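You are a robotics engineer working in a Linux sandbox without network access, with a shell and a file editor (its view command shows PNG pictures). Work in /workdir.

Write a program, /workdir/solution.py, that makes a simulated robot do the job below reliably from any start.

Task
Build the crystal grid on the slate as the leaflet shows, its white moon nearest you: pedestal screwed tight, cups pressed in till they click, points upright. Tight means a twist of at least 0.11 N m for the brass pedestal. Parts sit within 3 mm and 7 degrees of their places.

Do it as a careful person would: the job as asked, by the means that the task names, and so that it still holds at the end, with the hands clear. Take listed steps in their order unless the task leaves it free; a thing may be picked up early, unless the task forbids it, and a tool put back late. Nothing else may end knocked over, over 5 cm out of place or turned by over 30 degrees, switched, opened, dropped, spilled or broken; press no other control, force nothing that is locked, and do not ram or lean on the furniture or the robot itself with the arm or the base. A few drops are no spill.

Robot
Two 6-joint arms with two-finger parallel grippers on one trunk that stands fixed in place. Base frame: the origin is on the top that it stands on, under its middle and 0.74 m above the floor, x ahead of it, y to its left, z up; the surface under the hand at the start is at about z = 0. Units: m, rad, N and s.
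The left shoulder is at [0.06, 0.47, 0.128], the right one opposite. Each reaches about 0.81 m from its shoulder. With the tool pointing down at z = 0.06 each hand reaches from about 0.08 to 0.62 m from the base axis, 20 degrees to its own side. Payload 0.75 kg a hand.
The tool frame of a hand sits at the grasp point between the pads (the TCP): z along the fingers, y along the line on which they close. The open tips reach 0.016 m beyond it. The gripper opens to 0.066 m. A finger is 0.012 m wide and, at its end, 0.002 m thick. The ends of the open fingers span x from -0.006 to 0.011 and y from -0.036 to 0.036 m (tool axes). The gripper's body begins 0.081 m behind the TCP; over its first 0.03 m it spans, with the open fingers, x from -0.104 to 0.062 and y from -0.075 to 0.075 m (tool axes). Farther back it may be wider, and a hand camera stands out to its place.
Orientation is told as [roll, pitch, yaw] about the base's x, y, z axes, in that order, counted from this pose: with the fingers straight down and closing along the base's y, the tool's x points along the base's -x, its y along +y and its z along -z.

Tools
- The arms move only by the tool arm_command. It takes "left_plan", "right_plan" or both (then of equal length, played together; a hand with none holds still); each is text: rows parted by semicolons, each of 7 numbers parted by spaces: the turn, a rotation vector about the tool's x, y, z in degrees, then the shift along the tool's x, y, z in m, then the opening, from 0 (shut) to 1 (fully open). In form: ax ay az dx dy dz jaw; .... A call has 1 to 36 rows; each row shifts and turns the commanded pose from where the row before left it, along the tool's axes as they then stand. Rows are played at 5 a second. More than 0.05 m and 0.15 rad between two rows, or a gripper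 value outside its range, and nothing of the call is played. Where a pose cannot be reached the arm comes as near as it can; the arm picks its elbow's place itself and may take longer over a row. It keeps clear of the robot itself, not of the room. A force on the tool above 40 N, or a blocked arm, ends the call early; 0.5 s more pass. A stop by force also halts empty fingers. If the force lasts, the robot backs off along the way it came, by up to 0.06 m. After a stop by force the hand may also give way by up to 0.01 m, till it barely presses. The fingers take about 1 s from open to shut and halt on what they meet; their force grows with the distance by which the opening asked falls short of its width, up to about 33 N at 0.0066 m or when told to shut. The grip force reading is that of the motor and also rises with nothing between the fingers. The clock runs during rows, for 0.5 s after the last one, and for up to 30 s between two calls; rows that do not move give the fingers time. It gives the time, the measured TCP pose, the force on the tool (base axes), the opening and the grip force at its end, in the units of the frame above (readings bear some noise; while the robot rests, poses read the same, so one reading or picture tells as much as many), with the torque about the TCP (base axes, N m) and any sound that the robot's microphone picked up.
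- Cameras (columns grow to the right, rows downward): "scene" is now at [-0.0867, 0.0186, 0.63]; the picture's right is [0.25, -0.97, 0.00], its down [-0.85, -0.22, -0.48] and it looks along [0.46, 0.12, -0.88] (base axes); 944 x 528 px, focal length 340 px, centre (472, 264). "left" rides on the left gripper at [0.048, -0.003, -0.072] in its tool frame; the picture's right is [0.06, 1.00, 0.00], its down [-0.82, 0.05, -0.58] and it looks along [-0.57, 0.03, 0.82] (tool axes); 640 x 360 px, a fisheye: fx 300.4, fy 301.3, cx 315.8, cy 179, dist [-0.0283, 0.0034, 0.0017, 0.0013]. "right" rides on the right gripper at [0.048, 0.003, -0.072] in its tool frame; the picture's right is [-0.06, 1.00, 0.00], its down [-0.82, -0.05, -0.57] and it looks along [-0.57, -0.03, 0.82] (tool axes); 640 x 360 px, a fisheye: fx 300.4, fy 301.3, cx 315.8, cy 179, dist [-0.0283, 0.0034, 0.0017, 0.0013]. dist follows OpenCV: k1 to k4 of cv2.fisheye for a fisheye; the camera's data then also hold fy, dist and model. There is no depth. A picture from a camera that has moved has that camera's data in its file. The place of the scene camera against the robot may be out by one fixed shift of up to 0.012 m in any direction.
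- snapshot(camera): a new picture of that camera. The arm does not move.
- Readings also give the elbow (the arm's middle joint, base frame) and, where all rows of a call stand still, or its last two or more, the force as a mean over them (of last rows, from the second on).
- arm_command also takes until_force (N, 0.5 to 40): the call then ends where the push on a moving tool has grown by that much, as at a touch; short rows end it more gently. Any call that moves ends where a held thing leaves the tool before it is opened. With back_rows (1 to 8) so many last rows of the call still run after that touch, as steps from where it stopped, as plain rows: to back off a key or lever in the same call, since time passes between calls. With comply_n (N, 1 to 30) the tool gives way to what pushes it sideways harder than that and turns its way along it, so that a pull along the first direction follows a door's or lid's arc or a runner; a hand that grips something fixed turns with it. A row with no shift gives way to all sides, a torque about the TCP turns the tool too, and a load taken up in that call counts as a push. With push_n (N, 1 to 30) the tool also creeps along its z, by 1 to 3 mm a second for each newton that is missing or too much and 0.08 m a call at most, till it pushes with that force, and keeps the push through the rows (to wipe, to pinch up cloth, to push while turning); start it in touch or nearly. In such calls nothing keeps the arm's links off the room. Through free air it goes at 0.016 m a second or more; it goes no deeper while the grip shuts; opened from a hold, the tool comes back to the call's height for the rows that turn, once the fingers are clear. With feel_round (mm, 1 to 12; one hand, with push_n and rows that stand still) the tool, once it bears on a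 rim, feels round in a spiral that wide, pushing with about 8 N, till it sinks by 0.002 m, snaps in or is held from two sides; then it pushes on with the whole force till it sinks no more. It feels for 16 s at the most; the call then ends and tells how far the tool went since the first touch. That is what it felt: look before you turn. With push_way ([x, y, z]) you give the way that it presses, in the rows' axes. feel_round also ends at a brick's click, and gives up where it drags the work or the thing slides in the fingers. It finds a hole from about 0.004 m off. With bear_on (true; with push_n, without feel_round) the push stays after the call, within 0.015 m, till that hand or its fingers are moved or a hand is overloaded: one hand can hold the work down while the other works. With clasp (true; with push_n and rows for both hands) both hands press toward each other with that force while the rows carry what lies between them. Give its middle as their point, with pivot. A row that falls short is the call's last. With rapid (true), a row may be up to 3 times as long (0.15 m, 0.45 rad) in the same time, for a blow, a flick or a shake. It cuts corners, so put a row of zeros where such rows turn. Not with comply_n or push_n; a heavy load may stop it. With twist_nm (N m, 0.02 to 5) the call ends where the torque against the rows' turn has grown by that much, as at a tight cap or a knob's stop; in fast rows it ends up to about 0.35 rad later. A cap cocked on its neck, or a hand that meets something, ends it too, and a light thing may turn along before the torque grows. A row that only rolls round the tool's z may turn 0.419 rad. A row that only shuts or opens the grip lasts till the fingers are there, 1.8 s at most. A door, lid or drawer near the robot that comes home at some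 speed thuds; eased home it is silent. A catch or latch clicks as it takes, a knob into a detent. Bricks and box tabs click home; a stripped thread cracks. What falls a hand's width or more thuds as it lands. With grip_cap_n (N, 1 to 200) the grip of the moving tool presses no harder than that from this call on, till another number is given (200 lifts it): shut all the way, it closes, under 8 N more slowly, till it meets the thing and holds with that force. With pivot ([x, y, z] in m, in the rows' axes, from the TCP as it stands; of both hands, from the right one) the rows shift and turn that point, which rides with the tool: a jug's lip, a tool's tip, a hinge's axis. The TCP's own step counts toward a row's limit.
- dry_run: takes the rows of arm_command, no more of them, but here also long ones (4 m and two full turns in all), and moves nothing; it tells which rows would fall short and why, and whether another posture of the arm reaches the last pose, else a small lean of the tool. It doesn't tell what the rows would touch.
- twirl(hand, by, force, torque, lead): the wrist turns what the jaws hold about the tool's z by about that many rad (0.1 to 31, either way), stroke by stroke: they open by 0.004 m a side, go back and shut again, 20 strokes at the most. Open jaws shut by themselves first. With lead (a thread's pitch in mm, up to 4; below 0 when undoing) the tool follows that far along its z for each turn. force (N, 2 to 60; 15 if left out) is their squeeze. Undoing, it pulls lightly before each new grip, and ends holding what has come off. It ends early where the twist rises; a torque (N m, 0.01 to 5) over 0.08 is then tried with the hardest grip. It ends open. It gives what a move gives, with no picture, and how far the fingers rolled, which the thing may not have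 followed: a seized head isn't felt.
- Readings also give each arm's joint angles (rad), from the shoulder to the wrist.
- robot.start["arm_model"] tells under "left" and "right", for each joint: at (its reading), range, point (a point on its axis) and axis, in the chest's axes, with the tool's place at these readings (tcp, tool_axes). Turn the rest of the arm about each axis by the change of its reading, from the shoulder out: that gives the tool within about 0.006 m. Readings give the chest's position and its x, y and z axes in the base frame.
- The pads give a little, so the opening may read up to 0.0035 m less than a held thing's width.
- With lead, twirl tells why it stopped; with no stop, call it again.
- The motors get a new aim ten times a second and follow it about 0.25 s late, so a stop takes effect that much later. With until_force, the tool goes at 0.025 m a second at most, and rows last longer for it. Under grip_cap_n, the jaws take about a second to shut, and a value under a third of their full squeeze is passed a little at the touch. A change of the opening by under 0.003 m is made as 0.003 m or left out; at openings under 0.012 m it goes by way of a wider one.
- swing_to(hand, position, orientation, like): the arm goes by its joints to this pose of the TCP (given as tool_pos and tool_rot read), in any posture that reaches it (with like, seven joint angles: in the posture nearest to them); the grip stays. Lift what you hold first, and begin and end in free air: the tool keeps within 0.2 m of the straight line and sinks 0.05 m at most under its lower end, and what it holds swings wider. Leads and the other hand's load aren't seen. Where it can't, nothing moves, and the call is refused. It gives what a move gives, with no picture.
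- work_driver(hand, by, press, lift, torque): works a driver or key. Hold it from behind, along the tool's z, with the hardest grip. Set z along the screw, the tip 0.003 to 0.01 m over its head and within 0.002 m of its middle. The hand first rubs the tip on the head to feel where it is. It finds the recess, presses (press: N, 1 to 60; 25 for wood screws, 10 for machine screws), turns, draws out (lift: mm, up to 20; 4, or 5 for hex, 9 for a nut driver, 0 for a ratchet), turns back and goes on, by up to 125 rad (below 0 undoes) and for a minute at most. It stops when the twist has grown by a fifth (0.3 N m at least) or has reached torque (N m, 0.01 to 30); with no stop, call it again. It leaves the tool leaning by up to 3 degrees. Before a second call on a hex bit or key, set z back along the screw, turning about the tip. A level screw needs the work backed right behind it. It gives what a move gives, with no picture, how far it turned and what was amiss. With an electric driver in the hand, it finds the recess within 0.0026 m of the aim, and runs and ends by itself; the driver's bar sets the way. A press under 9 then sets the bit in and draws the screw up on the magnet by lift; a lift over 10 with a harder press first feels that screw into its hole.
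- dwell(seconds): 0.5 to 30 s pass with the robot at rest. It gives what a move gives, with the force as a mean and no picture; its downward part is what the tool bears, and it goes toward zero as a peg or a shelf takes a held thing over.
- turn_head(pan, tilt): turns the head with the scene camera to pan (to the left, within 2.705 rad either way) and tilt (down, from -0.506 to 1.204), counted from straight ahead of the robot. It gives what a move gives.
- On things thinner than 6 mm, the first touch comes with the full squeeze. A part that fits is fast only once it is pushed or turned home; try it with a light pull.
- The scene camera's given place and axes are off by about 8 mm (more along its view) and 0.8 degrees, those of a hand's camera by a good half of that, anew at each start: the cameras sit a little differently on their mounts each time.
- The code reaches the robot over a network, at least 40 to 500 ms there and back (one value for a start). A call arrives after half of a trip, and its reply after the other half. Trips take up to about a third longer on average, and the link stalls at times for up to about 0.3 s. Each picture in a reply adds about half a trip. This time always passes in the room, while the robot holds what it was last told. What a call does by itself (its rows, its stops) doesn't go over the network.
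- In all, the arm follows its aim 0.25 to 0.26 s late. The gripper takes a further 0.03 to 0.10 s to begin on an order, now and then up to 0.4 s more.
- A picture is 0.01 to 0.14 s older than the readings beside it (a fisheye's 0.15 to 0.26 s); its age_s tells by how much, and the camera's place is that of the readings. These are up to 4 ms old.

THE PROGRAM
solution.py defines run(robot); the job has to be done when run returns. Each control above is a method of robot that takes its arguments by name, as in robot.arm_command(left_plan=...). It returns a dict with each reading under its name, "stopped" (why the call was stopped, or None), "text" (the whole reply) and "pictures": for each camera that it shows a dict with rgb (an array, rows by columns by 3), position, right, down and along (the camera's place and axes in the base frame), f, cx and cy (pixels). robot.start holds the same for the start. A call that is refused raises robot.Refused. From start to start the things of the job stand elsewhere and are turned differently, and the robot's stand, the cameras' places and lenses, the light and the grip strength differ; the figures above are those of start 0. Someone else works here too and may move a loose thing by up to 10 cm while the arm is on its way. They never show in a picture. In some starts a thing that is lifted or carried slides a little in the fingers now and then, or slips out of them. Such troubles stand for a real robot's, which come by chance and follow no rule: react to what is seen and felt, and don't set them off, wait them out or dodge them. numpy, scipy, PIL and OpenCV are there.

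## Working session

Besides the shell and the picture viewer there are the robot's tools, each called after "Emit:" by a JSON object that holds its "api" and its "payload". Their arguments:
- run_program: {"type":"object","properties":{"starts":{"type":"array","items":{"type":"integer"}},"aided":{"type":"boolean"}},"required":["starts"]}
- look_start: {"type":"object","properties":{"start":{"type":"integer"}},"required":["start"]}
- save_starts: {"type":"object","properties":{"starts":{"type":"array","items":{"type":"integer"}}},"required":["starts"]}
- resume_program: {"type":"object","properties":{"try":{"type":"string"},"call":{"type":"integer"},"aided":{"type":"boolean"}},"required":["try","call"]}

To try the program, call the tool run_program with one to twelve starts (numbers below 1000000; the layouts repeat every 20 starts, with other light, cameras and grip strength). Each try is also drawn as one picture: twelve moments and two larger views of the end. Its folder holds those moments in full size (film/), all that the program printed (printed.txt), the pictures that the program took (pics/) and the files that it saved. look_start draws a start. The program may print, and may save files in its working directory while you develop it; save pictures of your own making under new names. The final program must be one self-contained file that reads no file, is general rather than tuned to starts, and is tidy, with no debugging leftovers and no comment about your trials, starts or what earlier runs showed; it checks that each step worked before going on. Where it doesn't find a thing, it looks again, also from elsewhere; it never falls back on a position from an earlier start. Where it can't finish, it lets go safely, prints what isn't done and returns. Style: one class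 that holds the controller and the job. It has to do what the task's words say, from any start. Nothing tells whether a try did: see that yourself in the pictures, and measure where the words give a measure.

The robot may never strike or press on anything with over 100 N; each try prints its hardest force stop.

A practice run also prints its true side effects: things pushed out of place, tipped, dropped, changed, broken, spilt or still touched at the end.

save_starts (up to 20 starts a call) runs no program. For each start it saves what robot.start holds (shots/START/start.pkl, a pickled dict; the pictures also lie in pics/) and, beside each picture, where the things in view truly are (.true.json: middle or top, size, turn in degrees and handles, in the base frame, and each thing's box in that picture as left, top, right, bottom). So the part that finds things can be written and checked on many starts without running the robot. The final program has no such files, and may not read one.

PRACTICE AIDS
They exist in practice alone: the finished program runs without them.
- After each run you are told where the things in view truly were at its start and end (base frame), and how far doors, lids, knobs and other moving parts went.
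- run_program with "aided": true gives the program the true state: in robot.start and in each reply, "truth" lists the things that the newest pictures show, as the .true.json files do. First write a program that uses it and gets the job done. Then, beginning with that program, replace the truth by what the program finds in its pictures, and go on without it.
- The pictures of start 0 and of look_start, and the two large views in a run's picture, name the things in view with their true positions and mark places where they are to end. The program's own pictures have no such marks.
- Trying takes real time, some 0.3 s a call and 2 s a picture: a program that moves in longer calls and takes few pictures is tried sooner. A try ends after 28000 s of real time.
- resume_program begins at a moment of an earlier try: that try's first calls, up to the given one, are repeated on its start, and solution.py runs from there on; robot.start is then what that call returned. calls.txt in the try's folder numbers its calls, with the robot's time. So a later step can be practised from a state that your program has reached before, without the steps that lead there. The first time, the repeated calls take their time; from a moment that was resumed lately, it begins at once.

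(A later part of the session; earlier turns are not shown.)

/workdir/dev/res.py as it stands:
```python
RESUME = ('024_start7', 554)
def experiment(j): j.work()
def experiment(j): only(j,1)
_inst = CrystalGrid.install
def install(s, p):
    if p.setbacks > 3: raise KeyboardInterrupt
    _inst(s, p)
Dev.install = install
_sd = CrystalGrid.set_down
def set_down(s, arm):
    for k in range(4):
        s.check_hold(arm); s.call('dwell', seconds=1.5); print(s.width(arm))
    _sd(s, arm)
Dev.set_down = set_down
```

```bash
cd /workdir && ls && cat dev/res.sh && cat dev/build.sh && wc -l src/*.py && cat src/60_job.py
```

```text
dev
pics
runs
shots
solution.py
src
start0
#!/bin/bash
# res.sh run call [extra experiment file]
cd /workdir; (echo "RESUME = ('$1', $2)"; echo "def experiment(j): j.install_all()"; [ -n "$3" ] && cat $3) > dev/res.py; dev/build.sh dev/res.py
#!/bin/bash
# usage: build.sh [experiment file]
cd /workdir
cat src/*.py dev/hook.py > dev/sol.py
if [ -n "$1" ]; then cat dev/sol.py $1 > solution.py; else cat src/*.py | grep -v '#DBG' > solution.py; fi
python3 -c "import solution"
   24 src/10_geom.py
   63 src/20_const.py
  268 src/30_fun.py
  259 src/35_see.py
   75 src/40_hand.py
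  310 src/50_ctl.py
  542 src/60_job.py
 1541 total
    # ------------------------------------------------------------ keeping track of things

    def lose(self, part):
        part.where, part.strayed, part.done = None, True, False

    def track_slate(self, view, reach=0.0):
        """Follows the slate, which is loose, and the parts on it; tells whether it was seen."""
        slate, agreeing = find_slate(view, self.slate, reach, np.arange(-10, 10) * 3 * DEG)
        print('  slate', gap(slate, np.eye(4)) * U, agreeing) #DBG
        by_hand = view.tool is not None
        seen = agreeing > (500 if by_hand else 250)
        if seen and (by_hand or np.abs(apply(slate, HOLES) - apply(self.slate, HOLES)).max() > 8 * MM):
            self.slate = pose(slate[:3, 3], UP * yaw_of(slate))
            for part in self.parts:
                if part.done or part.fixed:
                    part.where = self.slate @ part.seat
        return seen

    def tinted(self, view, part):
        """Rates a view's pixels: 1 with a part's colour, -0.5 without, 0 where other things are."""
        view.tint = 1.5 * colour_match(view, part.colour) - 0.5
        others = [apply(other.where, 1.1 * other.shape.skin) for other in self.parts
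                  if other is not part and other.where is not None]
        for points in filter(len, others + [apply(self.slate, MOON), self.leaflet]):
            pixels = np.round(to_pixels(view, points)).astype(np.int32)
            cv2.fillConvexPoly(view.tint, cv2.convexHull(pixels), 0)
        return view

    def spot(self, view, part):
        """Looks all over a view for a part's colour and size, and notes roughly where it is."""
        shape = part.shape
        turns = [0 * UP] + [90 * DEG * spoke for spoke in SPOKES[:6] if part.strayed]
        poses = [pose(blob, turn) for blob in find_blobs(self.tinted(view, part), shape)
                 if all(norm(blob[:2] - place) > 20 * MM for place in part.not_at) for turn in turns]
        if poses:
            bare = part.strayed | (shape.skin[:, 2] > shape.rack - shape.stored + 3 * MM)
            shown = SimpleNamespace(skin=shape.skin[bare], radius=shape.radius)
            where, = best_shifts(cover, [view], shown, poses, grid(2 * MM, 16 * MM, 16 * MM, 0), 1)
            print('  spot', part.name, where[:3, 3] / MM, len(poses), '%.2f' % cover([view], shown, where)[0]); self.sc = cover([view], shown, where)[0] #DBG
            if cover([view], shown, where)[0] > 0.15:
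                part.where = where

    def lost_parts(self):
        """The parts to look for, those with the most telling colours first."""
        lost = [part for part in self.parts if part.where is None and not self.carrier(part)]
        return sorted(lost, key=lambda part: part.colour == "brass")

    def survey(self):
        """Checks from the head that the parts are where they were, and finds those that aren't."""
        for arm in self.arms.values():
            self.park(arm)
        view = self.look()
        self.tag(what='scene') #DBG
        self.track_slate(view, 0.12)
        for part in self.parts:
            if part.where is not None and not part.fixed:
                nearby = grid(2 * MM, 4 * MM, 4 * MM, 0)
                if cover([self.tinted(view, part)], part.shape, part.where, nearby).max() < 0.1:
                    print('  gone', part.name) #DBG
                    self.lose(part)
                    part.setbacks += 1
        for part in self.lost_parts():
            self.spot(view, part)

    def scout(self, wanted):
        """Looks over the table with each hand in turn, till the wanted parts are found."""
        for arm, (x, y) in itertools.product(self.arms.values(), LOOKOUTS):
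            if all(part.where is not None for part in wanted):
                return
            self.park(self.other(arm))
            view = self.view_of(arm, np.array([x, y * arm.side, 0]), 0.15, 0)
            for part in self.lost_parts():
                self.spot(view, part)
        missing = [part for part in wanted if part.where is None]
        for part in missing:
            part.not_at.clear()
        if missing:
            raise Setback("not to be seen: " + ", ".join(part.name for part in missing))

    def view_of(self, arm, position, distance, aside):
        """Looks at a position with a hand, from above and from a little to one side."""
        tools = [drawn_back(tool, distance, aside) for tool in tools_at(position)]
        self.travel(arm, tools[self.choose(arm, tools, arm.opening)])
        return self.look(arm)

    def study(self, arm, part):
        """Measures a part's pose: by one view where it stands as expected, else by three."""
        shape, views = part.shape, []
        for aside in (-0.06, 0.06, 0):
            views.append(self.tinted(self.view_of(arm, part.where[:3, 3], 0.075, aside * arm.side), part))
            self.tag(what='far', where=part.where) #DBG
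            if not part.strayed:
                shifts, doubt = grid(1.2 * MM, 12 * MM, 12 * MM, 0), spread((3, 3, 0.3), (0.5, 0.5, 5))
                where, score = search_part(views, shape, spins(shape, part.where), shifts, doubt)
                print('  far ', gap(where, part.where) * U, '%.2f %.2f' % (score, cover(views, shape, where)[0])); self.tag(where=where) #DBG
                if score > GOOD_LIKENESS:
                    break
                part.strayed = True
        else:
            where, score = search_fallen_part(views, shape, part.where[:3, 3])
            print('  STUDY', part.name, where[:3, 3] / MM, 'tilt %.0f' % (tilt_of(where) / DEG), '%.2f %.2f' % (score, cover(views, shape, where)[0])); self.tag(what='study', where=where, rough=part.where) #DBG
        if score < FAIR_LIKENESS or cover(views, shape, where)[0] < -0.2:
            part.not_at.append(part.where[:2, 3])
            self.lose(part)
            raise Setback("it is not where it was seen")
        part.where = pose(where[:3, 3]) if shape.rolls else where
        return views

    def check_hold(self, arm):
        """Measures how a part lies in the fingers, where it may have slid; gives the view."""
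        view = self.look(arm)
        self.tag(what='held', held=arm.held); h0 = arm.held #DBG
        arm.held = inv(view.tool) @ search_held_part(view, arm.part.shape, arm.held)
        print('  held', gap(FINGERS_DOWN @ h0, np.eye(4))[:3] / MM, '->', gap(arm.held, h0) * U, '%.2f' % likeness([view], arm.part.shape, view.tool @ arm.held)[0], 'w %.1f' % (view.width * 1e3), '| SLID' if norm(gap(arm.held, h0) * U) > 4 else ''); self.tag(where=view.tool @ arm.held) #DBG
        return view

    # ------------------------------------------------------------ taking a part

    def take(self, arm, part, where, held, views):
        """From close by, measures a part once more and grips it in the given way."""
        shape, views = part.shape, views + [self.look(arm)]
        w0 = where #DBG
        where, _ = search_part(views, shape, [where], grid(1.2 * MM, 4 * MM, 4 * MM, 4 * MM),
                               spread(3, 5 if part.strayed else (0.5, 0.5, 5)))
        print('  near', gap(where, w0) * U, '%.2f' % likeness(views[-1:], shape, where)[0]); self.tag(what='near', where=where) #DBG
        if likeness(views[-1:], shape, where)[0] < FAIR_LIKENESS:
            raise Setback("it has moved")
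        goal = where @ inv(held)
        self.move(arm, goal, speed=0.05)
        self.settle(arm, goal, 0.8 * MM)
        self.say('at grasp', arm, goal) #DBG
        self.grip(arm, 0)
        self.say('gripped', arm, goal) #DBG
        width = grasp_of(shape, held)[1]
        if not width - 5 * MM < self.width(arm) < max(width, 2 * shape.radius) + 0.5 * MM:
            raise Setback("the fingers missed it")
        arm.part, arm.held, arm.tries, part.where = part, held.copy(), 0, None
        arm.held[[0, 2], 3] = (inv(self.tool(arm)) @ where)[[0, 2], 3]

    def hold_costs(self, arm, part, ways):
        """What each way to hold a part costs; a seat that is far off takes a leaning hand."""
        over_seat = raised(self.slate @ part.seat, 0.07)
        lean = lean_of(self.ease(arm, hand_pose(over_seat[:3, 3], self.bearing(arm, over_seat))))
        costs = np.array([awkwardness(part.shape, held) for held in ways])
        if lean > DEG and not part.shape.rolls:
            costs += [30 * max(1.2 * lean + held[0, 2], 0) * (pitch_of(held) < MOST_PITCH) for held in ways]
        return costs + self.chance.uniform(0, 0.3 * part.setbacks, len(ways))

    def pick(self, arm, part, views):
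        """Lifts a part in the best way that the things around it allow."""
        shape = part.shape
        ways = ways_to_hold(shape, np.arange(-180, 180, 6) * DEG, (0, 3 * MM)) + ways_to_pinch()
        tools = [part.where @ inv(held) for held in ways]
        openings = [min(grasp_of(shape, held)[1] + (12 if part.strayed else 18) * MM, FULL_OPENING)
                    for held in ways]
        costs = self.hold_costs(arm, part, ways)
        best = self.choose(arm, tools, openings, part, costs)
        print('  grip pitch %.0f cost %.2f' % (pitch_of(ways[best]) / DEG, costs[best]), 'ENDS' * bool(by_its_ends(shape, ways[best]))) #DBG
        arm.opening = openings[best]
        self.travel(arm, drawn_back(tools[best], 25 * MM))
        self.take(arm, part, part.where, ways[best], views)
        self.move(arm, raised(self.tool(arm), 20 * MM), speed=0.05, free=False)

    def set_down(self, arm):
        """Lays the held part gently on the mat, where there is the most room around it."""
        part = arm.part
        places = grid(10 * MM, 0.1, 0.11, 0) + (0, 0.22 * arm.side, MAT_LEVEL)
        place = places[self.surroundings()[0].query(places)[0].argmax()]
        lying = FINGERS_DOWN @ arm.held
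        lying[:3, 3] = 0
        lying = pose(place - UP * apply(lying, part.shape.skin)[:, 2].min()) @ lying
        tools = [nudge(lying, np.r_[0, 0, 0, UP * spin * DEG]) @ inv(arm.held) for spin in range(0, 360, 15)]
        goal = tools[self.choose(arm, tools, self.width(arm) + 15 * MM)]
        self.travel(arm, raised(goal, 20 * MM))
        self.move(arm, goal, speed=0.02, free=False)
        part.where, part.strayed = goal @ arm.held, True
        self.let_go(arm)
        self.back_off(arm)

    def plan_meeting(self, giver, taker, held):
        """Postures in which one hand offers its part over the slate and the other looks at it."""
        taking = giver.held @ inv(held)
        facing, plans = taking[:3, 2], []
        between = UP + facing + 0.2 * AHEAD * (facing[2] < -0.95)
        level = Rotation.align_vectors([-giver.side * LEFT, -UP], unit(np.array([UP - facing, between])))[0]
        for lean, roll, yaw in itertools.product((-0.7, 0, 0.7), (-0.3, 0, 0.3), (-0.4, 0, 0.4)):
            offer = (pose(MEETING, UP * yaw) @ pose(turn=(roll, lean, 0)) @ pose(turn=level.as_rotvec())
                     @ pose(-giver.held[:3, 3]))
            if max(lean_of(offer), lean_of(offer @ taking)) > 100 * DEG:
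                continue
            for wrist, other_wrist in itertools.product((1, -1), repeat=2):
                postures = [self.posture(giver, offer, wrist),
                            self.posture(taker, drawn_back(offer @ taking, 0.07, 0.04), other_wrist),
                            self.posture(taker, offer @ taking, other_wrist),
                            self.posture(giver, drawn_back(offer, 0.05), wrist)]
                if all(angles is not None for angles in postures):
                    strain = sum(abs(angles[3]) + 1 / abs(np.sin(angles[4])) for angles in postures)
                    strain += 2 * norm(postures[1] - postures[2])
                    plans.append((strain + self.chance.uniform(0, giver.part.setbacks), postures))
        for _, (offering, looking, gripping, leaving) in sorted(plans, key=lambda plan: plan[0]):
            print('  meeting', len(plans), '%.1f' % _, offering, looking) #DBG
            if self.way_is_free(taker, looking, offering) and self.way_is_free(giver, leaving, gripping):
                return offering, looking
        return None

    def way_is_free(self, arm, angles, other_angles):
        """Whether a hand gets from a posture to its parking place well clear of the other one."""
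        other = self.tool(self.other(arm), other_angles)
        return all(gaps_between_hands(self.tool(arm, step), 0.04, other, 0.04).min() > 15 * MM
                   for step in level_path(arm.chain, angles, self.posture(arm, self.parking(arm))))

    def hand_over(self, giver):
        """Passes a part to the other hand, which takes it by its top."""
        part, shape, taker = giver.part, giver.part.shape, self.other(giver)
        self.travel(giver, hand_pose(MEETING + LEFT * giver.side * 0.12, self.bearing(giver, pose(MEETING))))
        self.check_hold(giver)
        self.grip(taker, shape.top[1] + 12 * MM)
        ways = ways_to_hold(shape, np.arange(-28, 29, 7) * DEG)
        costs = self.hold_costs(taker, part, ways)
        costs += [crowding(gaps_between_hands(inv(held), taker.opening, inv(giver.held), self.width(giver)))
                  for held in ways]
        for index in np.argsort(costs)[:16]:
            held = ways[index]
            if costs[index] < 6 or index == costs.argmin(): print('  handover cost %.2f' % costs[index], 'pitch %.0f %.0f' % (pitch_of(giver.held) / DEG, pitch_of(held) / DEG), giver.held[:3, 2]) #DBG
            if costs[index] < 6 and (meeting := self.plan_meeting(giver, taker, held)):
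                break
        else:
            self.set_down(giver)
            raise Setback("the hands do not meet")
        for arm, angles in zip((giver, taker), meeting):
            self.sweep(arm, angles)
        self.check_hold(giver)
        view = self.look(taker)
        shifts = grid(1.2 * MM, 12 * MM, 12 * MM, 0) @ view.tool[:3, :3].T
        where, score = search_part([view], shape, [self.tool(giver) @ giver.held], shifts,
                                   spread((3, 3, 1), 3, view.tool))
        print('  offered', gap(where, self.tool(giver) @ giver.held) * U, '%.2f' % score); self.tag(what='offered', where=where, expected=self.tool(giver) @ giver.held) #DBG
        if score < FAIR_LIKENESS:
            raise Setback(f"the {taker.name} hand does not see it")
        self.move(taker, drawn_back(where @ inv(held), 30 * MM), speed=0.1, rest=2)
< truncated 41 characters >d, [view])
        self.look(giver); self.tag(what='both') #DBG
        giver.part = None
        self.back_off(giver)
        self.park(giver)

    # ------------------------------------------------------------ seating a part

    def seating(self, arm):
        """The handiest pose of the held part in its seat, in the slate's frame."""
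        part, shape, seat = arm.part, arm.part.shape, self.slate @ arm.part.seat
        if shape.rolls:
            tools = tools_at(seat[:3, 3], arm.held[:3, 3])
        else:
            tools = [seat @ pose(turn=UP * spin * DEG) @ inv(arm.held)
                     for spin in range(0, 360, 60 if shape is POINT else 15)]
        best = self.choose(arm, [raised(tool, 3 * MM) for tool in tools], self.width(arm) + 14 * MM,
                           extra=self.chance.uniform(0, 0.3 * part.setbacks, len(tools)))
        return inv(self.slate) @ tools[best] @ arm.held

    def line_up(self, arm):
        """Holds the part just over its seat; gives the tool's pose for the seated part."""
        place, shape = self.seating(arm), arm.part.shape
        self.travel(arm, raised(self.slate @ place @ inv(arm.held), shape.entry + 18 * MM))
        view = self.check_hold(arm)
        if not self.track_slate(view):
            self.survey()
            raise Setback("the slate is not where it was")
        goal = self.slate @ (self.seating(arm) if shape.rolls else place) @ inv(arm.held)
        self.move(arm, raised(goal, shape.entry + 3 * MM), speed=0.05)
        self.settle(arm, raised(goal, shape.entry + 2.5 * MM), 1.2 * MM if shape.rolls else 0.6 * MM)
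        self.say('lined up', arm, goal) #DBG
        return goal

    def height_over(self, arm, goal):
        return self.tool(arm)[2, 3] - goal[2, 3]

    def sink(self, arm, goal):
        """Lets the part down into its seat, and rocks it where it catches on the rim."""
        shape, height, catches = arm.part.shape, self.height_over(arm, goal), 0
        while height > shape.sunk:
            aim = max(height - 4 * MM, -MM) - catches * 1.5 * MM
            self.move(arm, raised(goal, aim), speed=0.015, free=False)
            self.say('sink', arm, goal) #DBG
            if self.height_over(arm, goal) > height - MM:
                # A hole keeps a part that has come this far; the pedestal could topple off its stud.
                if height < 7 * MM and shape is not PEDESTAL:
                    return
                catches += 1
                if catches > 3:
                    raise Setback("it does not go into its seat")
                low = raised(goal, height - (2 + catches) * MM)
                rocking = [np.r_[SPOKES[3 * k % 12] * catches * 0.7 * MM, UP * 3 * DEG * (-1) ** k]
                           for k in range(8)]
                self.move(arm, *(nudge(low, step) for step in rocking), low, free=False)
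                self.say('rock', arm, goal) #DBG
            height = self.height_over(arm, goal)

    def let_go(self, arm):
        arm.part = None
        self.press(arm, self.tool(arm), 0)
        self.grip(arm, self.width(arm) + 15 * MM)

    def screw_down(self, arm):
        """Turns the pedestal clockwise, stroke by stroke, till the twist shows that it is tight."""
        twists, idle, backward = [], 0.0, np.sign(forward(arm.chain, arm.angles)[1][5, 5])
        self.move(arm, raised(self.around_pedestal(arm), 3 * MM), speed=0.05)
        for _ in range(7):
            self.play(arm, [np.r_[arm.aim[:5], 2.8 * backward]] * 2)
            self.track_slate(self.look(arm))
            goal = self.around_pedestal(arm)
            self.move(arm, goal, speed=0.05)
            self.settle(arm, goal)
            self.grip(arm, 0)
            if self.width(arm) < PEDESTAL.top[1] - 6 * MM:
                raise Setback("the fingers missed it")
            while arm.angles[5] * backward > -2.55:
                # The steps are short at first, and again as the twist rises.
                step = np.interp(max(twists[-5:], default=0) - idle, (0.04, 0.08, 0.15), (0.21, 0.06, 0.025))
                goal = nudge(goal, np.r_[0, 0, 0, -UP * min(step, 0.03 * (len(twists) + 1))])
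                # Giving way sideways keeps the hand from dragging the slate.
                goal[:2, 3] += np.clip(self.readings[arm.name + "_force"][:2], -5, 5) * 0.15 * MM
                self.move(arm, raised(goal, self.height_over(arm, goal) - 2 * MM), free=False)
                twists.append(self.readings[arm.name + "_ft_torque"][2])
                idle = min(np.median(twists), IDLE_TWIST)
                if np.mean(twists[-2:]) > idle + TIGHT_TWIST:
                    print(twists[-30:], np.median(twists)) #DBG
                    self.say('tight', arm, goal) #DBG
                    return self.let_go(arm)
            self.say('stroke', arm, goal) #DBG
            self.let_go(arm)
        raise Setback("it does not get tight")

    def around_pedestal(self, arm):
        height = PEDESTAL.seated + PEDESTAL.top[0] + PADS[2] + 1.5 * MM
        return hand_pose(apply(self.slate, UP * height), yaw_of(self.tool(arm)))

    def in_seat(self, part, where, slack=3 * MM):
        miss = where[:3, 3] - (self.slate @ part.seat)[:3, 3]
        return norm(miss) < slack and (part.shape.rolls or tilt_of(where) < 7 * DEG)

    def shows_seated(self, view, part):
        self.track_slate(view)
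        where, score = search_part([view], part.shape, [self.slate @ part.seat],
                                   grid(1.2 * MM, 5 * MM, 5 * MM, 0), spread((2, 2, 0.3), 3))
        print('  PUT', gap(where, self.slate @ part.seat) * U, '%.2f' % score, part.name); self.tag(what='put', where=where, seat=self.slate @ part.seat, kind=part.shape.name) #DBG
        return score > GOOD_LIKENESS and self.in_seat(part, where)

    def inspect(self, arm, part):
        """Draws the hand back and looks whether the part sits in its seat."""
        self.move(arm, self.ease(arm, drawn_back(self.tool(arm), 0.05)), speed=0.07, rest=2)
        if not self.shows_seated(self.look(arm), part):
            raise Setback("it is not seen in its seat")

    def review(self):
        """Surveys the table, then looks closely at each loose part that has been seated."""
        self.survey()
        loose = [part for part in self.parts if part.done and not part.fixed]
        for part in sorted(loose, key=lambda part: part.where[1, 3]):
            arm = self.nearer_arm(part)
            self.park(self.other(arm))
            if not self.shows_seated(self.view_of(arm, part.where[:3, 3], 0.065, 0), part):
                print(f"The {part.name} is no longer seen in its seat.")
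                part.setbacks, part.strayed, part.done = part.setbacks + 1, True, False

    # ------------------------------------------------------------ the job

    def carrier(self, part):
        return next((arm for arm in self.arms.values() if arm.part is part), None)

    def nearer_arm(self, part):
        return self.arms["left" if part.where[1, 3] > 0 else "right"]

    def fetch(self, part):
        """Finds a part and, unless it is in its seat already, lifts it; gives the arm at work."""
        self.scout([part])
        arm = self.nearer_arm(part)
        if part.setbacks % 3 == 2 and abs(part.where[1, 3]) < SLATE_RADIUS:
            arm = self.other(arm)
        self.park(self.other(arm))
        views = self.study(arm, part)
        seated = self.in_seat(part, part.where, (6 if part.shape is PEDESTAL else 2.5) * MM)
        if not seated or (part.shape.fastens and not part.fixed):
            part.fixed = False
            self.pick(arm, part, views)
        return arm

    def place(self, arm):
        """Puts the held part into its seat and lets go of it."""
        part, goal = arm.part, self.line_up(arm)
        clicks = self.clicks
        self.sink(arm, goal)
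        for force in (12, 18, 24, 30):
            if part.shape is CUP and self.clicks == clicks:
                self.press(arm, raised(goal, MM), force - 3, force)
                self.say('press %d' % force, arm, goal) #DBG
        part.where = self.slate @ part.seat
        self.let_go(arm)
        if part.shape is CUP and self.clicks == clicks:
            raise Setback("it did not click")
        part.fixed = part.shape.fastens

    def install(self, part):
        """Brings a part from wherever it is now into its seat, and fastens it there."""
        arm = self.carrier(part) or self.fetch(part)
        arm.tries += 1
        if arm.part and (arm.tries > 3 or by_its_ends(part.shape, arm.held)):
            self.set_down(arm)
            raise Setback("it needs a new grip")
        if arm.part and not part.shape.rolls and pitch_of(arm.held) > MOST_PITCH:
            self.hand_over(arm)
            arm = self.other(arm)
        if arm.part:
            self.place(arm)
        elif part.shape is PEDESTAL:
            arm.opening = PEDESTAL.top[1] + 13 * MM
            self.travel(arm, raised(self.around_pedestal(arm), 35 * MM))
        if part.shape is PEDESTAL:
            self.screw_down(arm)
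        self.inspect(arm, part)

    def back_off(self, arm):
        """Takes a hand away from what it may be touching."""
        if not arm.parked:
            if not arm.part:
                self.grip(arm, max(arm.opening, self.width(arm) + 15 * MM))
            goal = (raised if arm.part else drawn_back)(self.tool(arm), 0.05)
            if lean_of(goal) < MOST_LEAN:
                goal = self.ease(arm, goal)
            if self.solve(arm, goal, arm.angles) is not None:
                self.move(arm, goal, speed=0.06, free=False)
            if not arm.aim_known:
                self.swing(arm, arm.angles)

    def recover(self):
        """Frees the hands after a setback and, unless they still hold the part, looks around."""
        for arm in sorted(self.arms.values(), key=lambda arm: arm.part is not None):
            self.back_off(arm)
            if not arm.part:
                self.park(arm)
        if not any(arm.part for arm in self.arms.values()):
            self.review()

    def get_ready(self, pan, tilt):
        """Finds the slate, calibrates the arms, and finds the parts and what stands around them."""
        for arm in self.arms.values():
            self.swing(arm, self.posture(arm, self.parking(arm)))
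        self.call("turn_head", pan=pan, tilt=tilt)
        self.head.foot = np.eye(4)
        view = self.look()
        slate, agreeing = find_slate(view, pose((0.25, 0, -TABLE_LEVEL)), 0.25, np.arange(-10, 10) * 3 * DEG)
        print(agreeing, slate[:3, 3] / MM) #DBG
        if agreeing < 250:
            raise Setback("the slate is not to be seen")
        self.head.foot, view.pose = inv(slate), inv(slate) @ view.pose
        self.head.grey = view.grey = slate_grey(view)
        if sample(colour_match(view, "white"), to_pixels(view, MOON)).mean() < 0.1:
            raise Setback("the slate's moon is not nearest to the robot")
        self.leaflet = find_leaflet(view)
        print('leaflet', self.leaflet.min(axis=0) / MM, self.leaflet.max(axis=0) / MM) #DBG
        base = inv(pose((*slate[:2, 3], -TABLE_LEVEL), UP * yaw_of(slate)))
        for arm in self.arms.values():
            arm.foot = base
            self.calibrate(arm)
            self.move(arm, self.parking(arm), rest=2)
            arm.parked = True
        self.survey()
        self.scout(self.parts)
        self.note_fixtures(base)
        self.share_out_seats()

    def note_fixtures(self, base):
        """Notes the robot's mast and feet, and the racks under the rows of parts."""
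        mast = [apply(base, 0.035 * SPOKES + UP * height) for height in np.arange(0, 0.4, 0.01)]
        feet = [apply(base, disc(radius, height) + arm.chain.points[0] * (1, 1, 0))
                for arm in self.arms.values() for radius, height in ((0.1, 0.02), (0.07, 0.08))]
        racks = [disc(20 * MM, one.shape.rack) + between * (1, 1, 0)
                 for one, other in itertools.combinations_with_replacement(self.parts, 2)
                 if one.shape is other.shape and norm(gap(one.where, other.where)[:3]) < 0.09
                 for between in np.linspace(one.where[:3, 3], other.where[:3, 3], 5)]
        points = np.vstack(mast + feet + racks)
        self.fixtures = points[np.unique(np.round(points / (2 * MM)), axis=0, return_index=True)[1]]

    def share_out_seats(self):
        """Among parts that are alike, gives each the seat that makes the ways shortest."""
        places = [part.where for part in self.parts]
        ways = [[norm(other.where[:2, 3] - part.seat[:2, 3]) ** 2 + 9 * (other.name != part.name)
                 for other in self.parts] for part in self.parts]
        for part, index in zip(self.parts, linear_sum_assignment(ways)[1]):
            part.where = places[index]

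    def next_part(self):
        """Of the first step that isn't done: a part that is in hand or astray, or a near one."""
        waiting = [part for part in self.parts if not part.done]
        step = [part for part in waiting if part.shape is waiting[0].shape]
        busy = sum(arm.side for arm in self.arms.values() if not arm.parked)
        return min(step, default=None, key=lambda part: (
            not self.carrier(part), not part.strayed, part.where is None or part.where[1, 3] * busy < 0))

    def install_all(self):
        """Installs part after part, trying again after setbacks till a part has had too many."""
        upset = False
        while (part := self.next_part()) and part.setbacks < MOST_SETBACKS:
            self.now = part.name; print('==', part.name, len(self.log)) #DBG
            try:
                if upset:
                    self.recover()
                    upset = False
                    continue
                self.install(part)
                part.done = True
                if not self.next_part():
                    self.review()
            except Setback as setback:
                print(f"The {part.name}: {setback}.")
                part.setbacks, part.strayed, upset = part.setbacks + 1, True, True

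    def finish(self):
        """Empties and parks the hands as far as that works, and tells what is left to do."""
        for step, arm in itertools.product((self.back_off, self.set_down, self.park), self.arms.values()):
            try:
                if arm.part or step != self.set_down:
                    step(arm)
            except Setback as setback:
                print(f"Clearing the {arm.name} hand: {setback}.")
        undone = [part.name for part in self.parts if not part.done]
        print("Not done: " + ", ".join(undone) if undone else "The crystal grid is built.")

    def build(self):
        for pan, tilt in HEAD_POSES:
            try:
                self.get_ready(pan, tilt)
            except Setback as setback:
                print(f"Getting ready: {setback}.")
            else:
                self.install_all()
                break
        self.finish()


def run(robot):
    CrystalGrid(robot).build()
```

```bash
cd /workdir && cat src/10_geom.py src/20_const.py src/30_fun.py
```

```text
"""Builds the crystal grid on the slate, as the leaflet shows it.

Each arm first learns its errors from the slate's golden pattern. The head finds the parts by their
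colours; the hands then measure each part by its edges: where it stands, how it lies in the fingers
and how it sits in the end. A part that has fallen over is turned upright by passing it from one
hand to the other.
"""

import functools
import itertools
from types import SimpleNamespace

import cv2
import numpy as np
from numpy.linalg import inv, norm
from scipy.optimize import linear_sum_assignment
from scipy.spatial import cKDTree
from scipy.spatial.distance import cdist
from scipy.spatial.transform import Rotation

MM = 0.001
DEG = np.pi / 180
AHEAD, LEFT, UP = np.eye(3)

# The robot.
SIDE = {"left": 1, "right": -1}
FINGERS_DOWN = np.diag([-1.0, 1.0, -1.0, 1.0])
FULL_OPENING = 66 * MM
FINGER_TIPS = 16 * MM
PADS = np.array([1.5, 0, 8]) * MM
REAL_JOINTS = [0, 1, 3, 4, 5, 6]
JOINT_STIFFNESS = np.array([43.0, 265.0, 227.0, 78.0, 37.0, 10.4])
SHOULDER_BACK = 0.47
SHOULDER_ROOM = 93 * MM
MOST_LEAN = 46 * DEG
MOST_PITCH = 55 * DEG
FISHEYE_CENTRE_SHIFT = np.array([1.25, 0.8])
# How far an arm's foot (6), its last five joints and its camera's seat (6) may be off.
ARM_DOUBT = np.array([0.03, 0.03, 0.02, 0.015, 0.015, 0.03, 0.02, 0.02, 0.06, 0.06, 0.06,
                      0.005, 0.005, 0.005, 0.008, 0.008, 0.008])

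# The slate: its frame lies in the middle of its top, with x pointing away from the moon.
SLATE_RADIUS = 140 * MM
TABLE_LEVEL, MAT_LEVEL = -25 * MM, -16 * MM
SPOKES = np.array([[np.cos(a), np.sin(a), 0.0] for a in np.arange(12) * 30 * DEG])
SOCKETS = 62 * MM * SPOKES[0::2]
HOLES = 108 * MM * SPOKES[1::2]
MOON = -105 * MM * AHEAD + np.vstack([radius * MM * SPOKES for radius in (7, 14, 22)])
GOLD_CIRCLES = np.array([(0, 0, radius * MM) for radius in (61.75, 123.8, 133.8)]
                        + [(x, y, radius * MM) for x, y, _ in SOCKETS for radius in (61.75, 14.2)]
                        + [(x, y, 7.7 * MM) for x, y, _ in HOLES])

# Each colour's range of hue, saturation and brightness, with the slate's grey as the unit.
COLOURS = {"brass": [(33, 44), (0.6, 1.1), (0.4, 2.2)],
           "pink": [(-30, 8), (0.3, 0.58), (1.05, 3.0)],
           "white": [(-999, 999), (-0.19, 0.19), (1.22, 3.0)],
           "red": [(-3, 15), (0.5, 0.95), (0.7, 2.2)],
           "orange": [(15, 30), (0.6, 1.0), (1.0, 2.9)],
           "yellow": [(40, 52), (0.55, 1.0), (1.25, 2.9)],
           "green": [(85, 147), (0.25, 0.75), (0.5, 2.1)],
           "teal": [(150, 200), (0.28, 0.8), (0.5, 2.1)],
           "blue": [(215, 255), (0.28, 0.85), (0.5, 2.1)],
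           "purple": [(258, 305), (0.27, 0.75), (0.45, 2.1)]}

# Seeing and trying.
FAINT_EDGE = 0.008
GOOD_LIKENESS = 0.42
FAIR_LIKENESS = 0.3
MOST_SETBACKS = 12

# N m: the most that the wrist reads on a free thread, and how much more it reads on a tight one.
IDLE_TWIST = 0.13
TIGHT_TWIST = 0.19

# Pan and tilt of the head.
HEAD_POSES = [(0.0, 1.1), (0.2, 1.15), (-0.2, 1.0)]

# Poses of the left hand; the right one takes their mirror images.
PARKING = np.array([0.34, 0.36, 0.22])
# x, y, z, yaw and lean about x and y over the slate.
CALIBRATION_POSES = [(0.0, 0.08, 0.09, -1.5, 0.25, 0.2), (-0.06, 0.03, 0.07, -0.7, -0.25, -0.2),
                     (-0.04, -0.03, 0.08, 0.5, -0.15, 0.1), (0.03, 0.0, 0.08, 0.0, 0.0, 0.3),
                     (-0.04, 0.04, 0.07, 0.1, 0.25, -0.15), (0.04, 0.05, 0.09, -1.9, -0.25, 0.1),
                     (-0.06, 0.2, 0.13, -1.0, 0.15, -0.1), (0.05, 0.22, 0.14, -1.7, -0.1, 0.0)]
LOOKOUTS = [(0.1, 0.3), (0.05, 0.12), (-0.1, 0.1), (-0.25, 0.16), (-0.08, 0.28)]
MEETING = np.array([-0.02, 0.0, 0.18])


# ---------------------------------------------------------------- poses and kinematics

def pose(shift=(0, 0, 0), turn=(0, 0, 0)):
    """A 4x4 pose from a shift and a rotation vector."""
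    result = np.eye(4)
    result[:3, :3] = cv2.Rodrigues(np.array(turn, float))[0]
    result[:3, 3] = shift
    return result


def apply(frame, points):
    return np.asarray(points) @ frame[:3, :3].T + frame[:3, 3]


def gap(to, start):
    """The shift and the turn, in the outer axes, that lead from one pose to another."""
    turn = Rotation.from_matrix(to[:3, :3] @ start[:3, :3].T).as_rotvec()
    return np.r_[to[:3, 3] - start[:3, 3], turn]


def nudge(start, step):
    """The pose shifted by step[:3] and turned in place by step[3:]; undoes gap."""
    result = pose(start[:3, 3] + step[:3], step[3:])
    result[:3, :3] = result[:3, :3] @ start[:3, :3]
    return result


def raised(frame, height):
    return pose(UP * height) @ frame


def drawn_back(tool, distance, aside=0.0):
    return tool @ pose((0, aside, -distance))


def grid(step, *reaches):
    """Evenly spaced points that reach so far to either side along x, y and z."""
    counts = np.round(np.divide(reaches, step)).astype(int)
    return step * (np.argwhere(np.ones(2 * counts + 1)) - counts)


def disc(radius, level):
    """Points on the top and down the side of a round slab."""
    points = grid(2 * MM, radius, radius, 6 * MM) + UP * (level - 6 * MM)
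    depth = np.minimum(radius - norm(points[:, :2], axis=1), level + MM - points[:, 2])
    return points[(depth >= 0) & (depth < 2 * MM)]


def hand_pose(position, yaw=0.0, lean=(0.0, 0.0)):
    """The tool pointing down with its camera facing along yaw, leant about x and y."""
    return pose(position, (*lean, 0)) @ pose(turn=UP * yaw) @ FINGERS_DOWN


def yaw_of(frame):
    return np.arctan2(-frame[0, 1], frame[1, 1])


def tilt_of(frame):
    return np.arccos(np.clip(frame[2, 2], -1, 1))


def lean_of(tool):
    return tilt_of(tool @ FINGERS_DOWN)


def wrap(angle, period=2 * np.pi):
    return (angle + period / 2) % period - period / 2


def unit(vectors):
    return vectors / (norm(vectors, axis=-1, keepdims=True) + 1e-12)


def slopes(function, size, step=1e-6):
    """A function's value at zero and its Jacobian there."""
    value = function(np.zeros(size))
    return value, np.array([function(e * step) - value for e in np.eye(size)]).T / step


def forward(chain, angles):
    """The tool's pose in the base frame at these joint angles, and its Jacobian."""
    frame, axes, points = np.eye(4), [], []
    for axis, point, angle in zip(chain.axes, chain.points, angles - chain.angles):
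        axes.append(frame[:3, :3] @ axis)
        points.append(apply(frame, point))
        link = pose(turn=axis * angle)
        link[:3, 3] = point - link[:3, :3] @ point
        frame = frame @ link
    tool = frame @ chain.tool
    return tool, np.hstack([np.cross(axes, tool[:3, 3] - points), axes]).T


def inverse(chain, tool, angles):
    """The joint angles near the given ones that put the tool at a pose, or None."""
    for _ in range(40):
        reached, jacobian = forward(chain, angles)
        miss = gap(tool, reached)
        if norm(miss) < 1e-6:
            return angles
        step = np.linalg.solve(jacobian.T @ jacobian + 1e-6 * np.eye(6), jacobian.T @ miss)
        angles = angles + step * min(1.0, 0.4 / np.abs(step).max())
    return None


def level_path(chain, start, end):
    """Postures that keep the TCP near a straight line, however far the wrist has to bend."""
    count = int(np.abs(end - start).max() / 0.08) + 5
    path = np.linspace(start, end, count)
    line = np.linspace(*(forward(chain, angles)[0][:3, 3] for angles in (start, end)), count)
    # The forearm keeps still while the wrist passes through straight.
    path[:, 3] *= np.interp(abs(path[:, 4]), (0.2, max(min(abs(start[4]), abs(end[4])), 0.3)), (0, 1))
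    for angles, position in zip(path, line):
        farthest_back = min(angles[1], 0.2 - SHOULDER_BACK)
        for _ in range(6):
            reached, jacobian = forward(chain, angles)
            angles[:2] += np.linalg.solve(jacobian[:3, :3], position - reached[:3, 3])[:2]
            angles[1] = max(angles[1], farthest_back)
            reached, jacobian = forward(chain, angles)
            angles[2] += (position[2] - reached[2, 3]) / jacobian[2, 2]
    return path


# ---------------------------------------------------------------- cameras

def lens_factor(view, angle):
    return np.polyval([*view.bend[::-1], 1.0], angle ** 2)


def to_pixels(view, points):
    """Where points of the world show in a view."""
    local = (np.asarray(points) - view.pose[:3, 3]) @ view.pose[:3, :3]
    if view.bend is None:
        return local[..., :2] / local[..., 2:] * view.focal + view.centre
    off_axis = norm(local[..., :2], axis=-1, keepdims=True) + 1e-12
    angle = np.arctan2(off_axis, local[..., 2:])
    return local[..., :2] * angle * lens_factor(view, angle) / off_axis * view.focal + view.centre


def to_rays(view, pixels):
    """Unit rays through pixels, in the camera's axes."""
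    flat = (pixels - view.centre) / view.focal
    radius = norm(flat, axis=-1, keepdims=True) + 1e-12
    angle = np.arctan(radius)
    if view.bend is not None:
        for _ in range(6):
            angle = radius / lens_factor(view, angle)
    return np.concatenate([flat * np.sin(angle) / radius, np.cos(angle)], axis=-1)


def sample(image, pixels):
    """An image's values at a 1-D or 2-D array of pixel positions; 0 outside of it."""
    pixels = np.asarray(pixels, np.float32)
    if pixels.ndim == 2:
        return sample(image, pixels[None])[0]
    return cv2.remap(image, pixels[..., 0], pixels[..., 1], cv2.INTER_LINEAR)


def on_plane(camera, rays):
    """Where rays of a camera meet the plane z = 0."""
    ways = rays @ camera[:3, :3].T
    return camera[:2, 3] - ways[..., :2] * camera[2, 3] / np.minimum(ways[..., 2:], -1e-3)


# ---------------------------------------------------------------- seeing the slate

def gold_lines(view):
    """Rays to the middles of thin golden lines, and to a pixel across and along them."""
    red, green, blue = cv2.split(view.rgb)
    gold = blur(red + 0.5 * green - 0.7 * blue, 0.7 if view.bend is None else 1.2)
    dx, dy, dxx, dyy, dxy = (cv2.Sobel(gold, cv2.CV_32F, i, j) / (8 if i + j == 1 else 4)
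                             for i, j in ((1, 0), (0, 1), (2, 0), (0, 2), (1, 1)))
    spread = np.hypot((dxx - dyy) / 2, dxy)
    across, along = (dxx + dyy) / 2 - spread, (dxx + dyy) / 2 + spread
    angle = 0.5 * np.arctan2(-2 * dxy, dyy - dxx)
    offset = -(dx * np.cos(angle) + dy * np.sin(angle)) / np.minimum(across, -1e-6)
    crest = ((np.abs(offset) < 0.55) & (np.abs(along) < -0.45 * across)
             & (-across > 0.03 * (blur(green, 3) + 15))
             & (blur(red - blue, 1) > blur(red - blue, 4) + 1))
    crest[:3] = crest[-3:] = crest[:, :3] = crest[:, -3:] = False
    normals = np.c_[np.cos(angle[crest]), np.sin(angle[crest])]
    pixels = np.argwhere(crest)[:, ::-1] + normals * offset[crest][:, None]
    return to_rays(view, np.stack([pixels, pixels + normals, pixels + normals[:, ::-1] * (1, -1)]))


def blur(image, sigma):
    return cv2.GaussianBlur(image, (0, 0), sigma)


def search_slate(camera, lines, reach, turns):
    """The camera's pose over the slate, found by sliding and turning the pattern."""
    cell = 2 * MM
    inner, outer = int(SLATE_RADIUS / cell), int((SLATE_RADIUS + reach) / cell)
    cells = np.round(on_plane(camera, lines[0]) / cell).astype(int)
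    cells = cells[(np.abs(cells) <= outer).all(axis=1)] + outer
    seen = np.zeros((2 * outer + 1,) * 2, np.float32)
    seen[cells[:, 1], cells[:, 0]] = 1
    seen, found = blur(seen, 1), []
    for turn in turns:
        drawn = np.zeros((2 * inner + 1,) * 2, np.float32)
        middles = GOLD_CIRCLES[:, :2] @ pose(turn=UP * turn)[:2, :2].T / cell + inner
        for middle, radius in zip(middles, GOLD_CIRCLES[:, 2] / cell):
            cv2.circle(drawn, np.round(middle * 16).astype(int), int(radius * 16), 1, shift=4)
        match = cv2.matchTemplate(seen, blur(drawn, 0.7) - blur(drawn, 3), cv2.TM_CCORR)
        _, score, _, corner = cv2.minMaxLoc(match)
        shift = (np.array(corner) + inner - outer) * cell
        found.append((score, inv(pose((*shift, 0), UP * turn)) @ camera))
    return max(found, key=lambda item: item[0])[1]


def fit_slate(camera, lines):
    """Refines a camera's pose over the slate; also gives how many line pixels agree."""
    agreeing = 0
    for slack in (8, 5, 3, 2, 1.5, 1, 0.6, 0.4, 0.3):
        near = norm(on_plane(camera, lines[0]), axis=1) < SLATE_RADIUS + 5 * MM
        spot, beside, ahead = on_plane(camera, lines[:, near])
        tangent = unit(ahead - spot)
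        pixel = np.abs(((beside - spot) * tangent[:, ::-1] * (1, -1)).sum(axis=1)) + 1e-9
        spokes = spot[:, None] - GOLD_CIRCLES[:, :2]
        length = np.hypot(spokes[..., 0], spokes[..., 1])
        askew = np.abs(np.einsum("pcx,px->pc", spokes, tangent)) / length
        cost = np.abs(length - GOLD_CIRCLES[:, 2]) + 0.05 * np.maximum(askew - 0.25, 0)
        miss = cost.min(axis=1) / pixel
        keep = miss < 4 * slack
        if keep.sum() < 30:
            return camera, 0
        circles, rays = GOLD_CIRCLES[cost.argmin(axis=1)[keep]], lines[0, near][keep]
        weight = 1 / (1 + (miss[keep] / slack) ** 2) / pixel[keep]
        value, jacobian = slopes(lambda step: weight * (
            norm(on_plane(nudge(camera, step), rays) - circles[:, :2], axis=1) - circles[:, 2]), 6)
        damping = np.diag([3e4] * 3 + [3e3] * 3) * slack ** 2
        camera = nudge(camera, -np.linalg.solve(jacobian.T @ jacobian + damping, jacobian.T @ value))
        agreeing = int((miss < 0.7).sum())
    return camera, agreeing


def find_slate(view, expected, reach, turns, least_share=0.4):
    """The slate's pose in the world as a view shows it, and how many line pixels agree."""
    lines = gold_lines(view)
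    guesses = [inv(expected) @ view.pose]
    if reach:
        guesses = [fit_slate(search_slate(raised(guesses[0], rise * MM), lines, reach, turns), lines)[0]
                   for rise in (-24, -12, 0, 12, 24)]
    camera, agreeing = max((fit_slate(guess, lines) for guess in guesses), key=lambda fit: fit[1])
    on_slate = (norm(on_plane(camera, lines[0]), axis=1) < SLATE_RADIUS - 3 * MM).sum()
    return view.pose @ inv(camera), agreeing * (agreeing > least_share * on_slate)


def given_pose(picture):
    axes = np.transpose([picture["right"], picture["down"], picture["along"]])
    return pose(picture["position"], Rotation.from_matrix(axes).as_rotvec())


def make_view(picture, camera, **facts):
    """A picture together with its lens and the camera's true pose."""
    rgb, bend = picture["rgb"].astype(np.float32), picture.get("dist")
    centre = np.array([picture["cx"], picture["cy"]])
    return SimpleNamespace(rgb=rgb, contrast=contrast_of(rgb), pose=camera, bend=bend,
                           focal=np.array([picture["f"], picture.get("fy", picture["f"])]),
                           centre=centre - 0.5 if bend is None else centre + FISHEYE_CENTRE_SHIFT,
                           **facts)


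def slate_grey(view):
    """The colour in which a view shows the bare slate."""
    points = np.vstack([radius * MM * SPOKES for radius in (30, 40, 88, 95, 117)])
    return np.median(sample(view.rgb, to_pixels(view, points))[in_sight(view, points)], axis=0)
```

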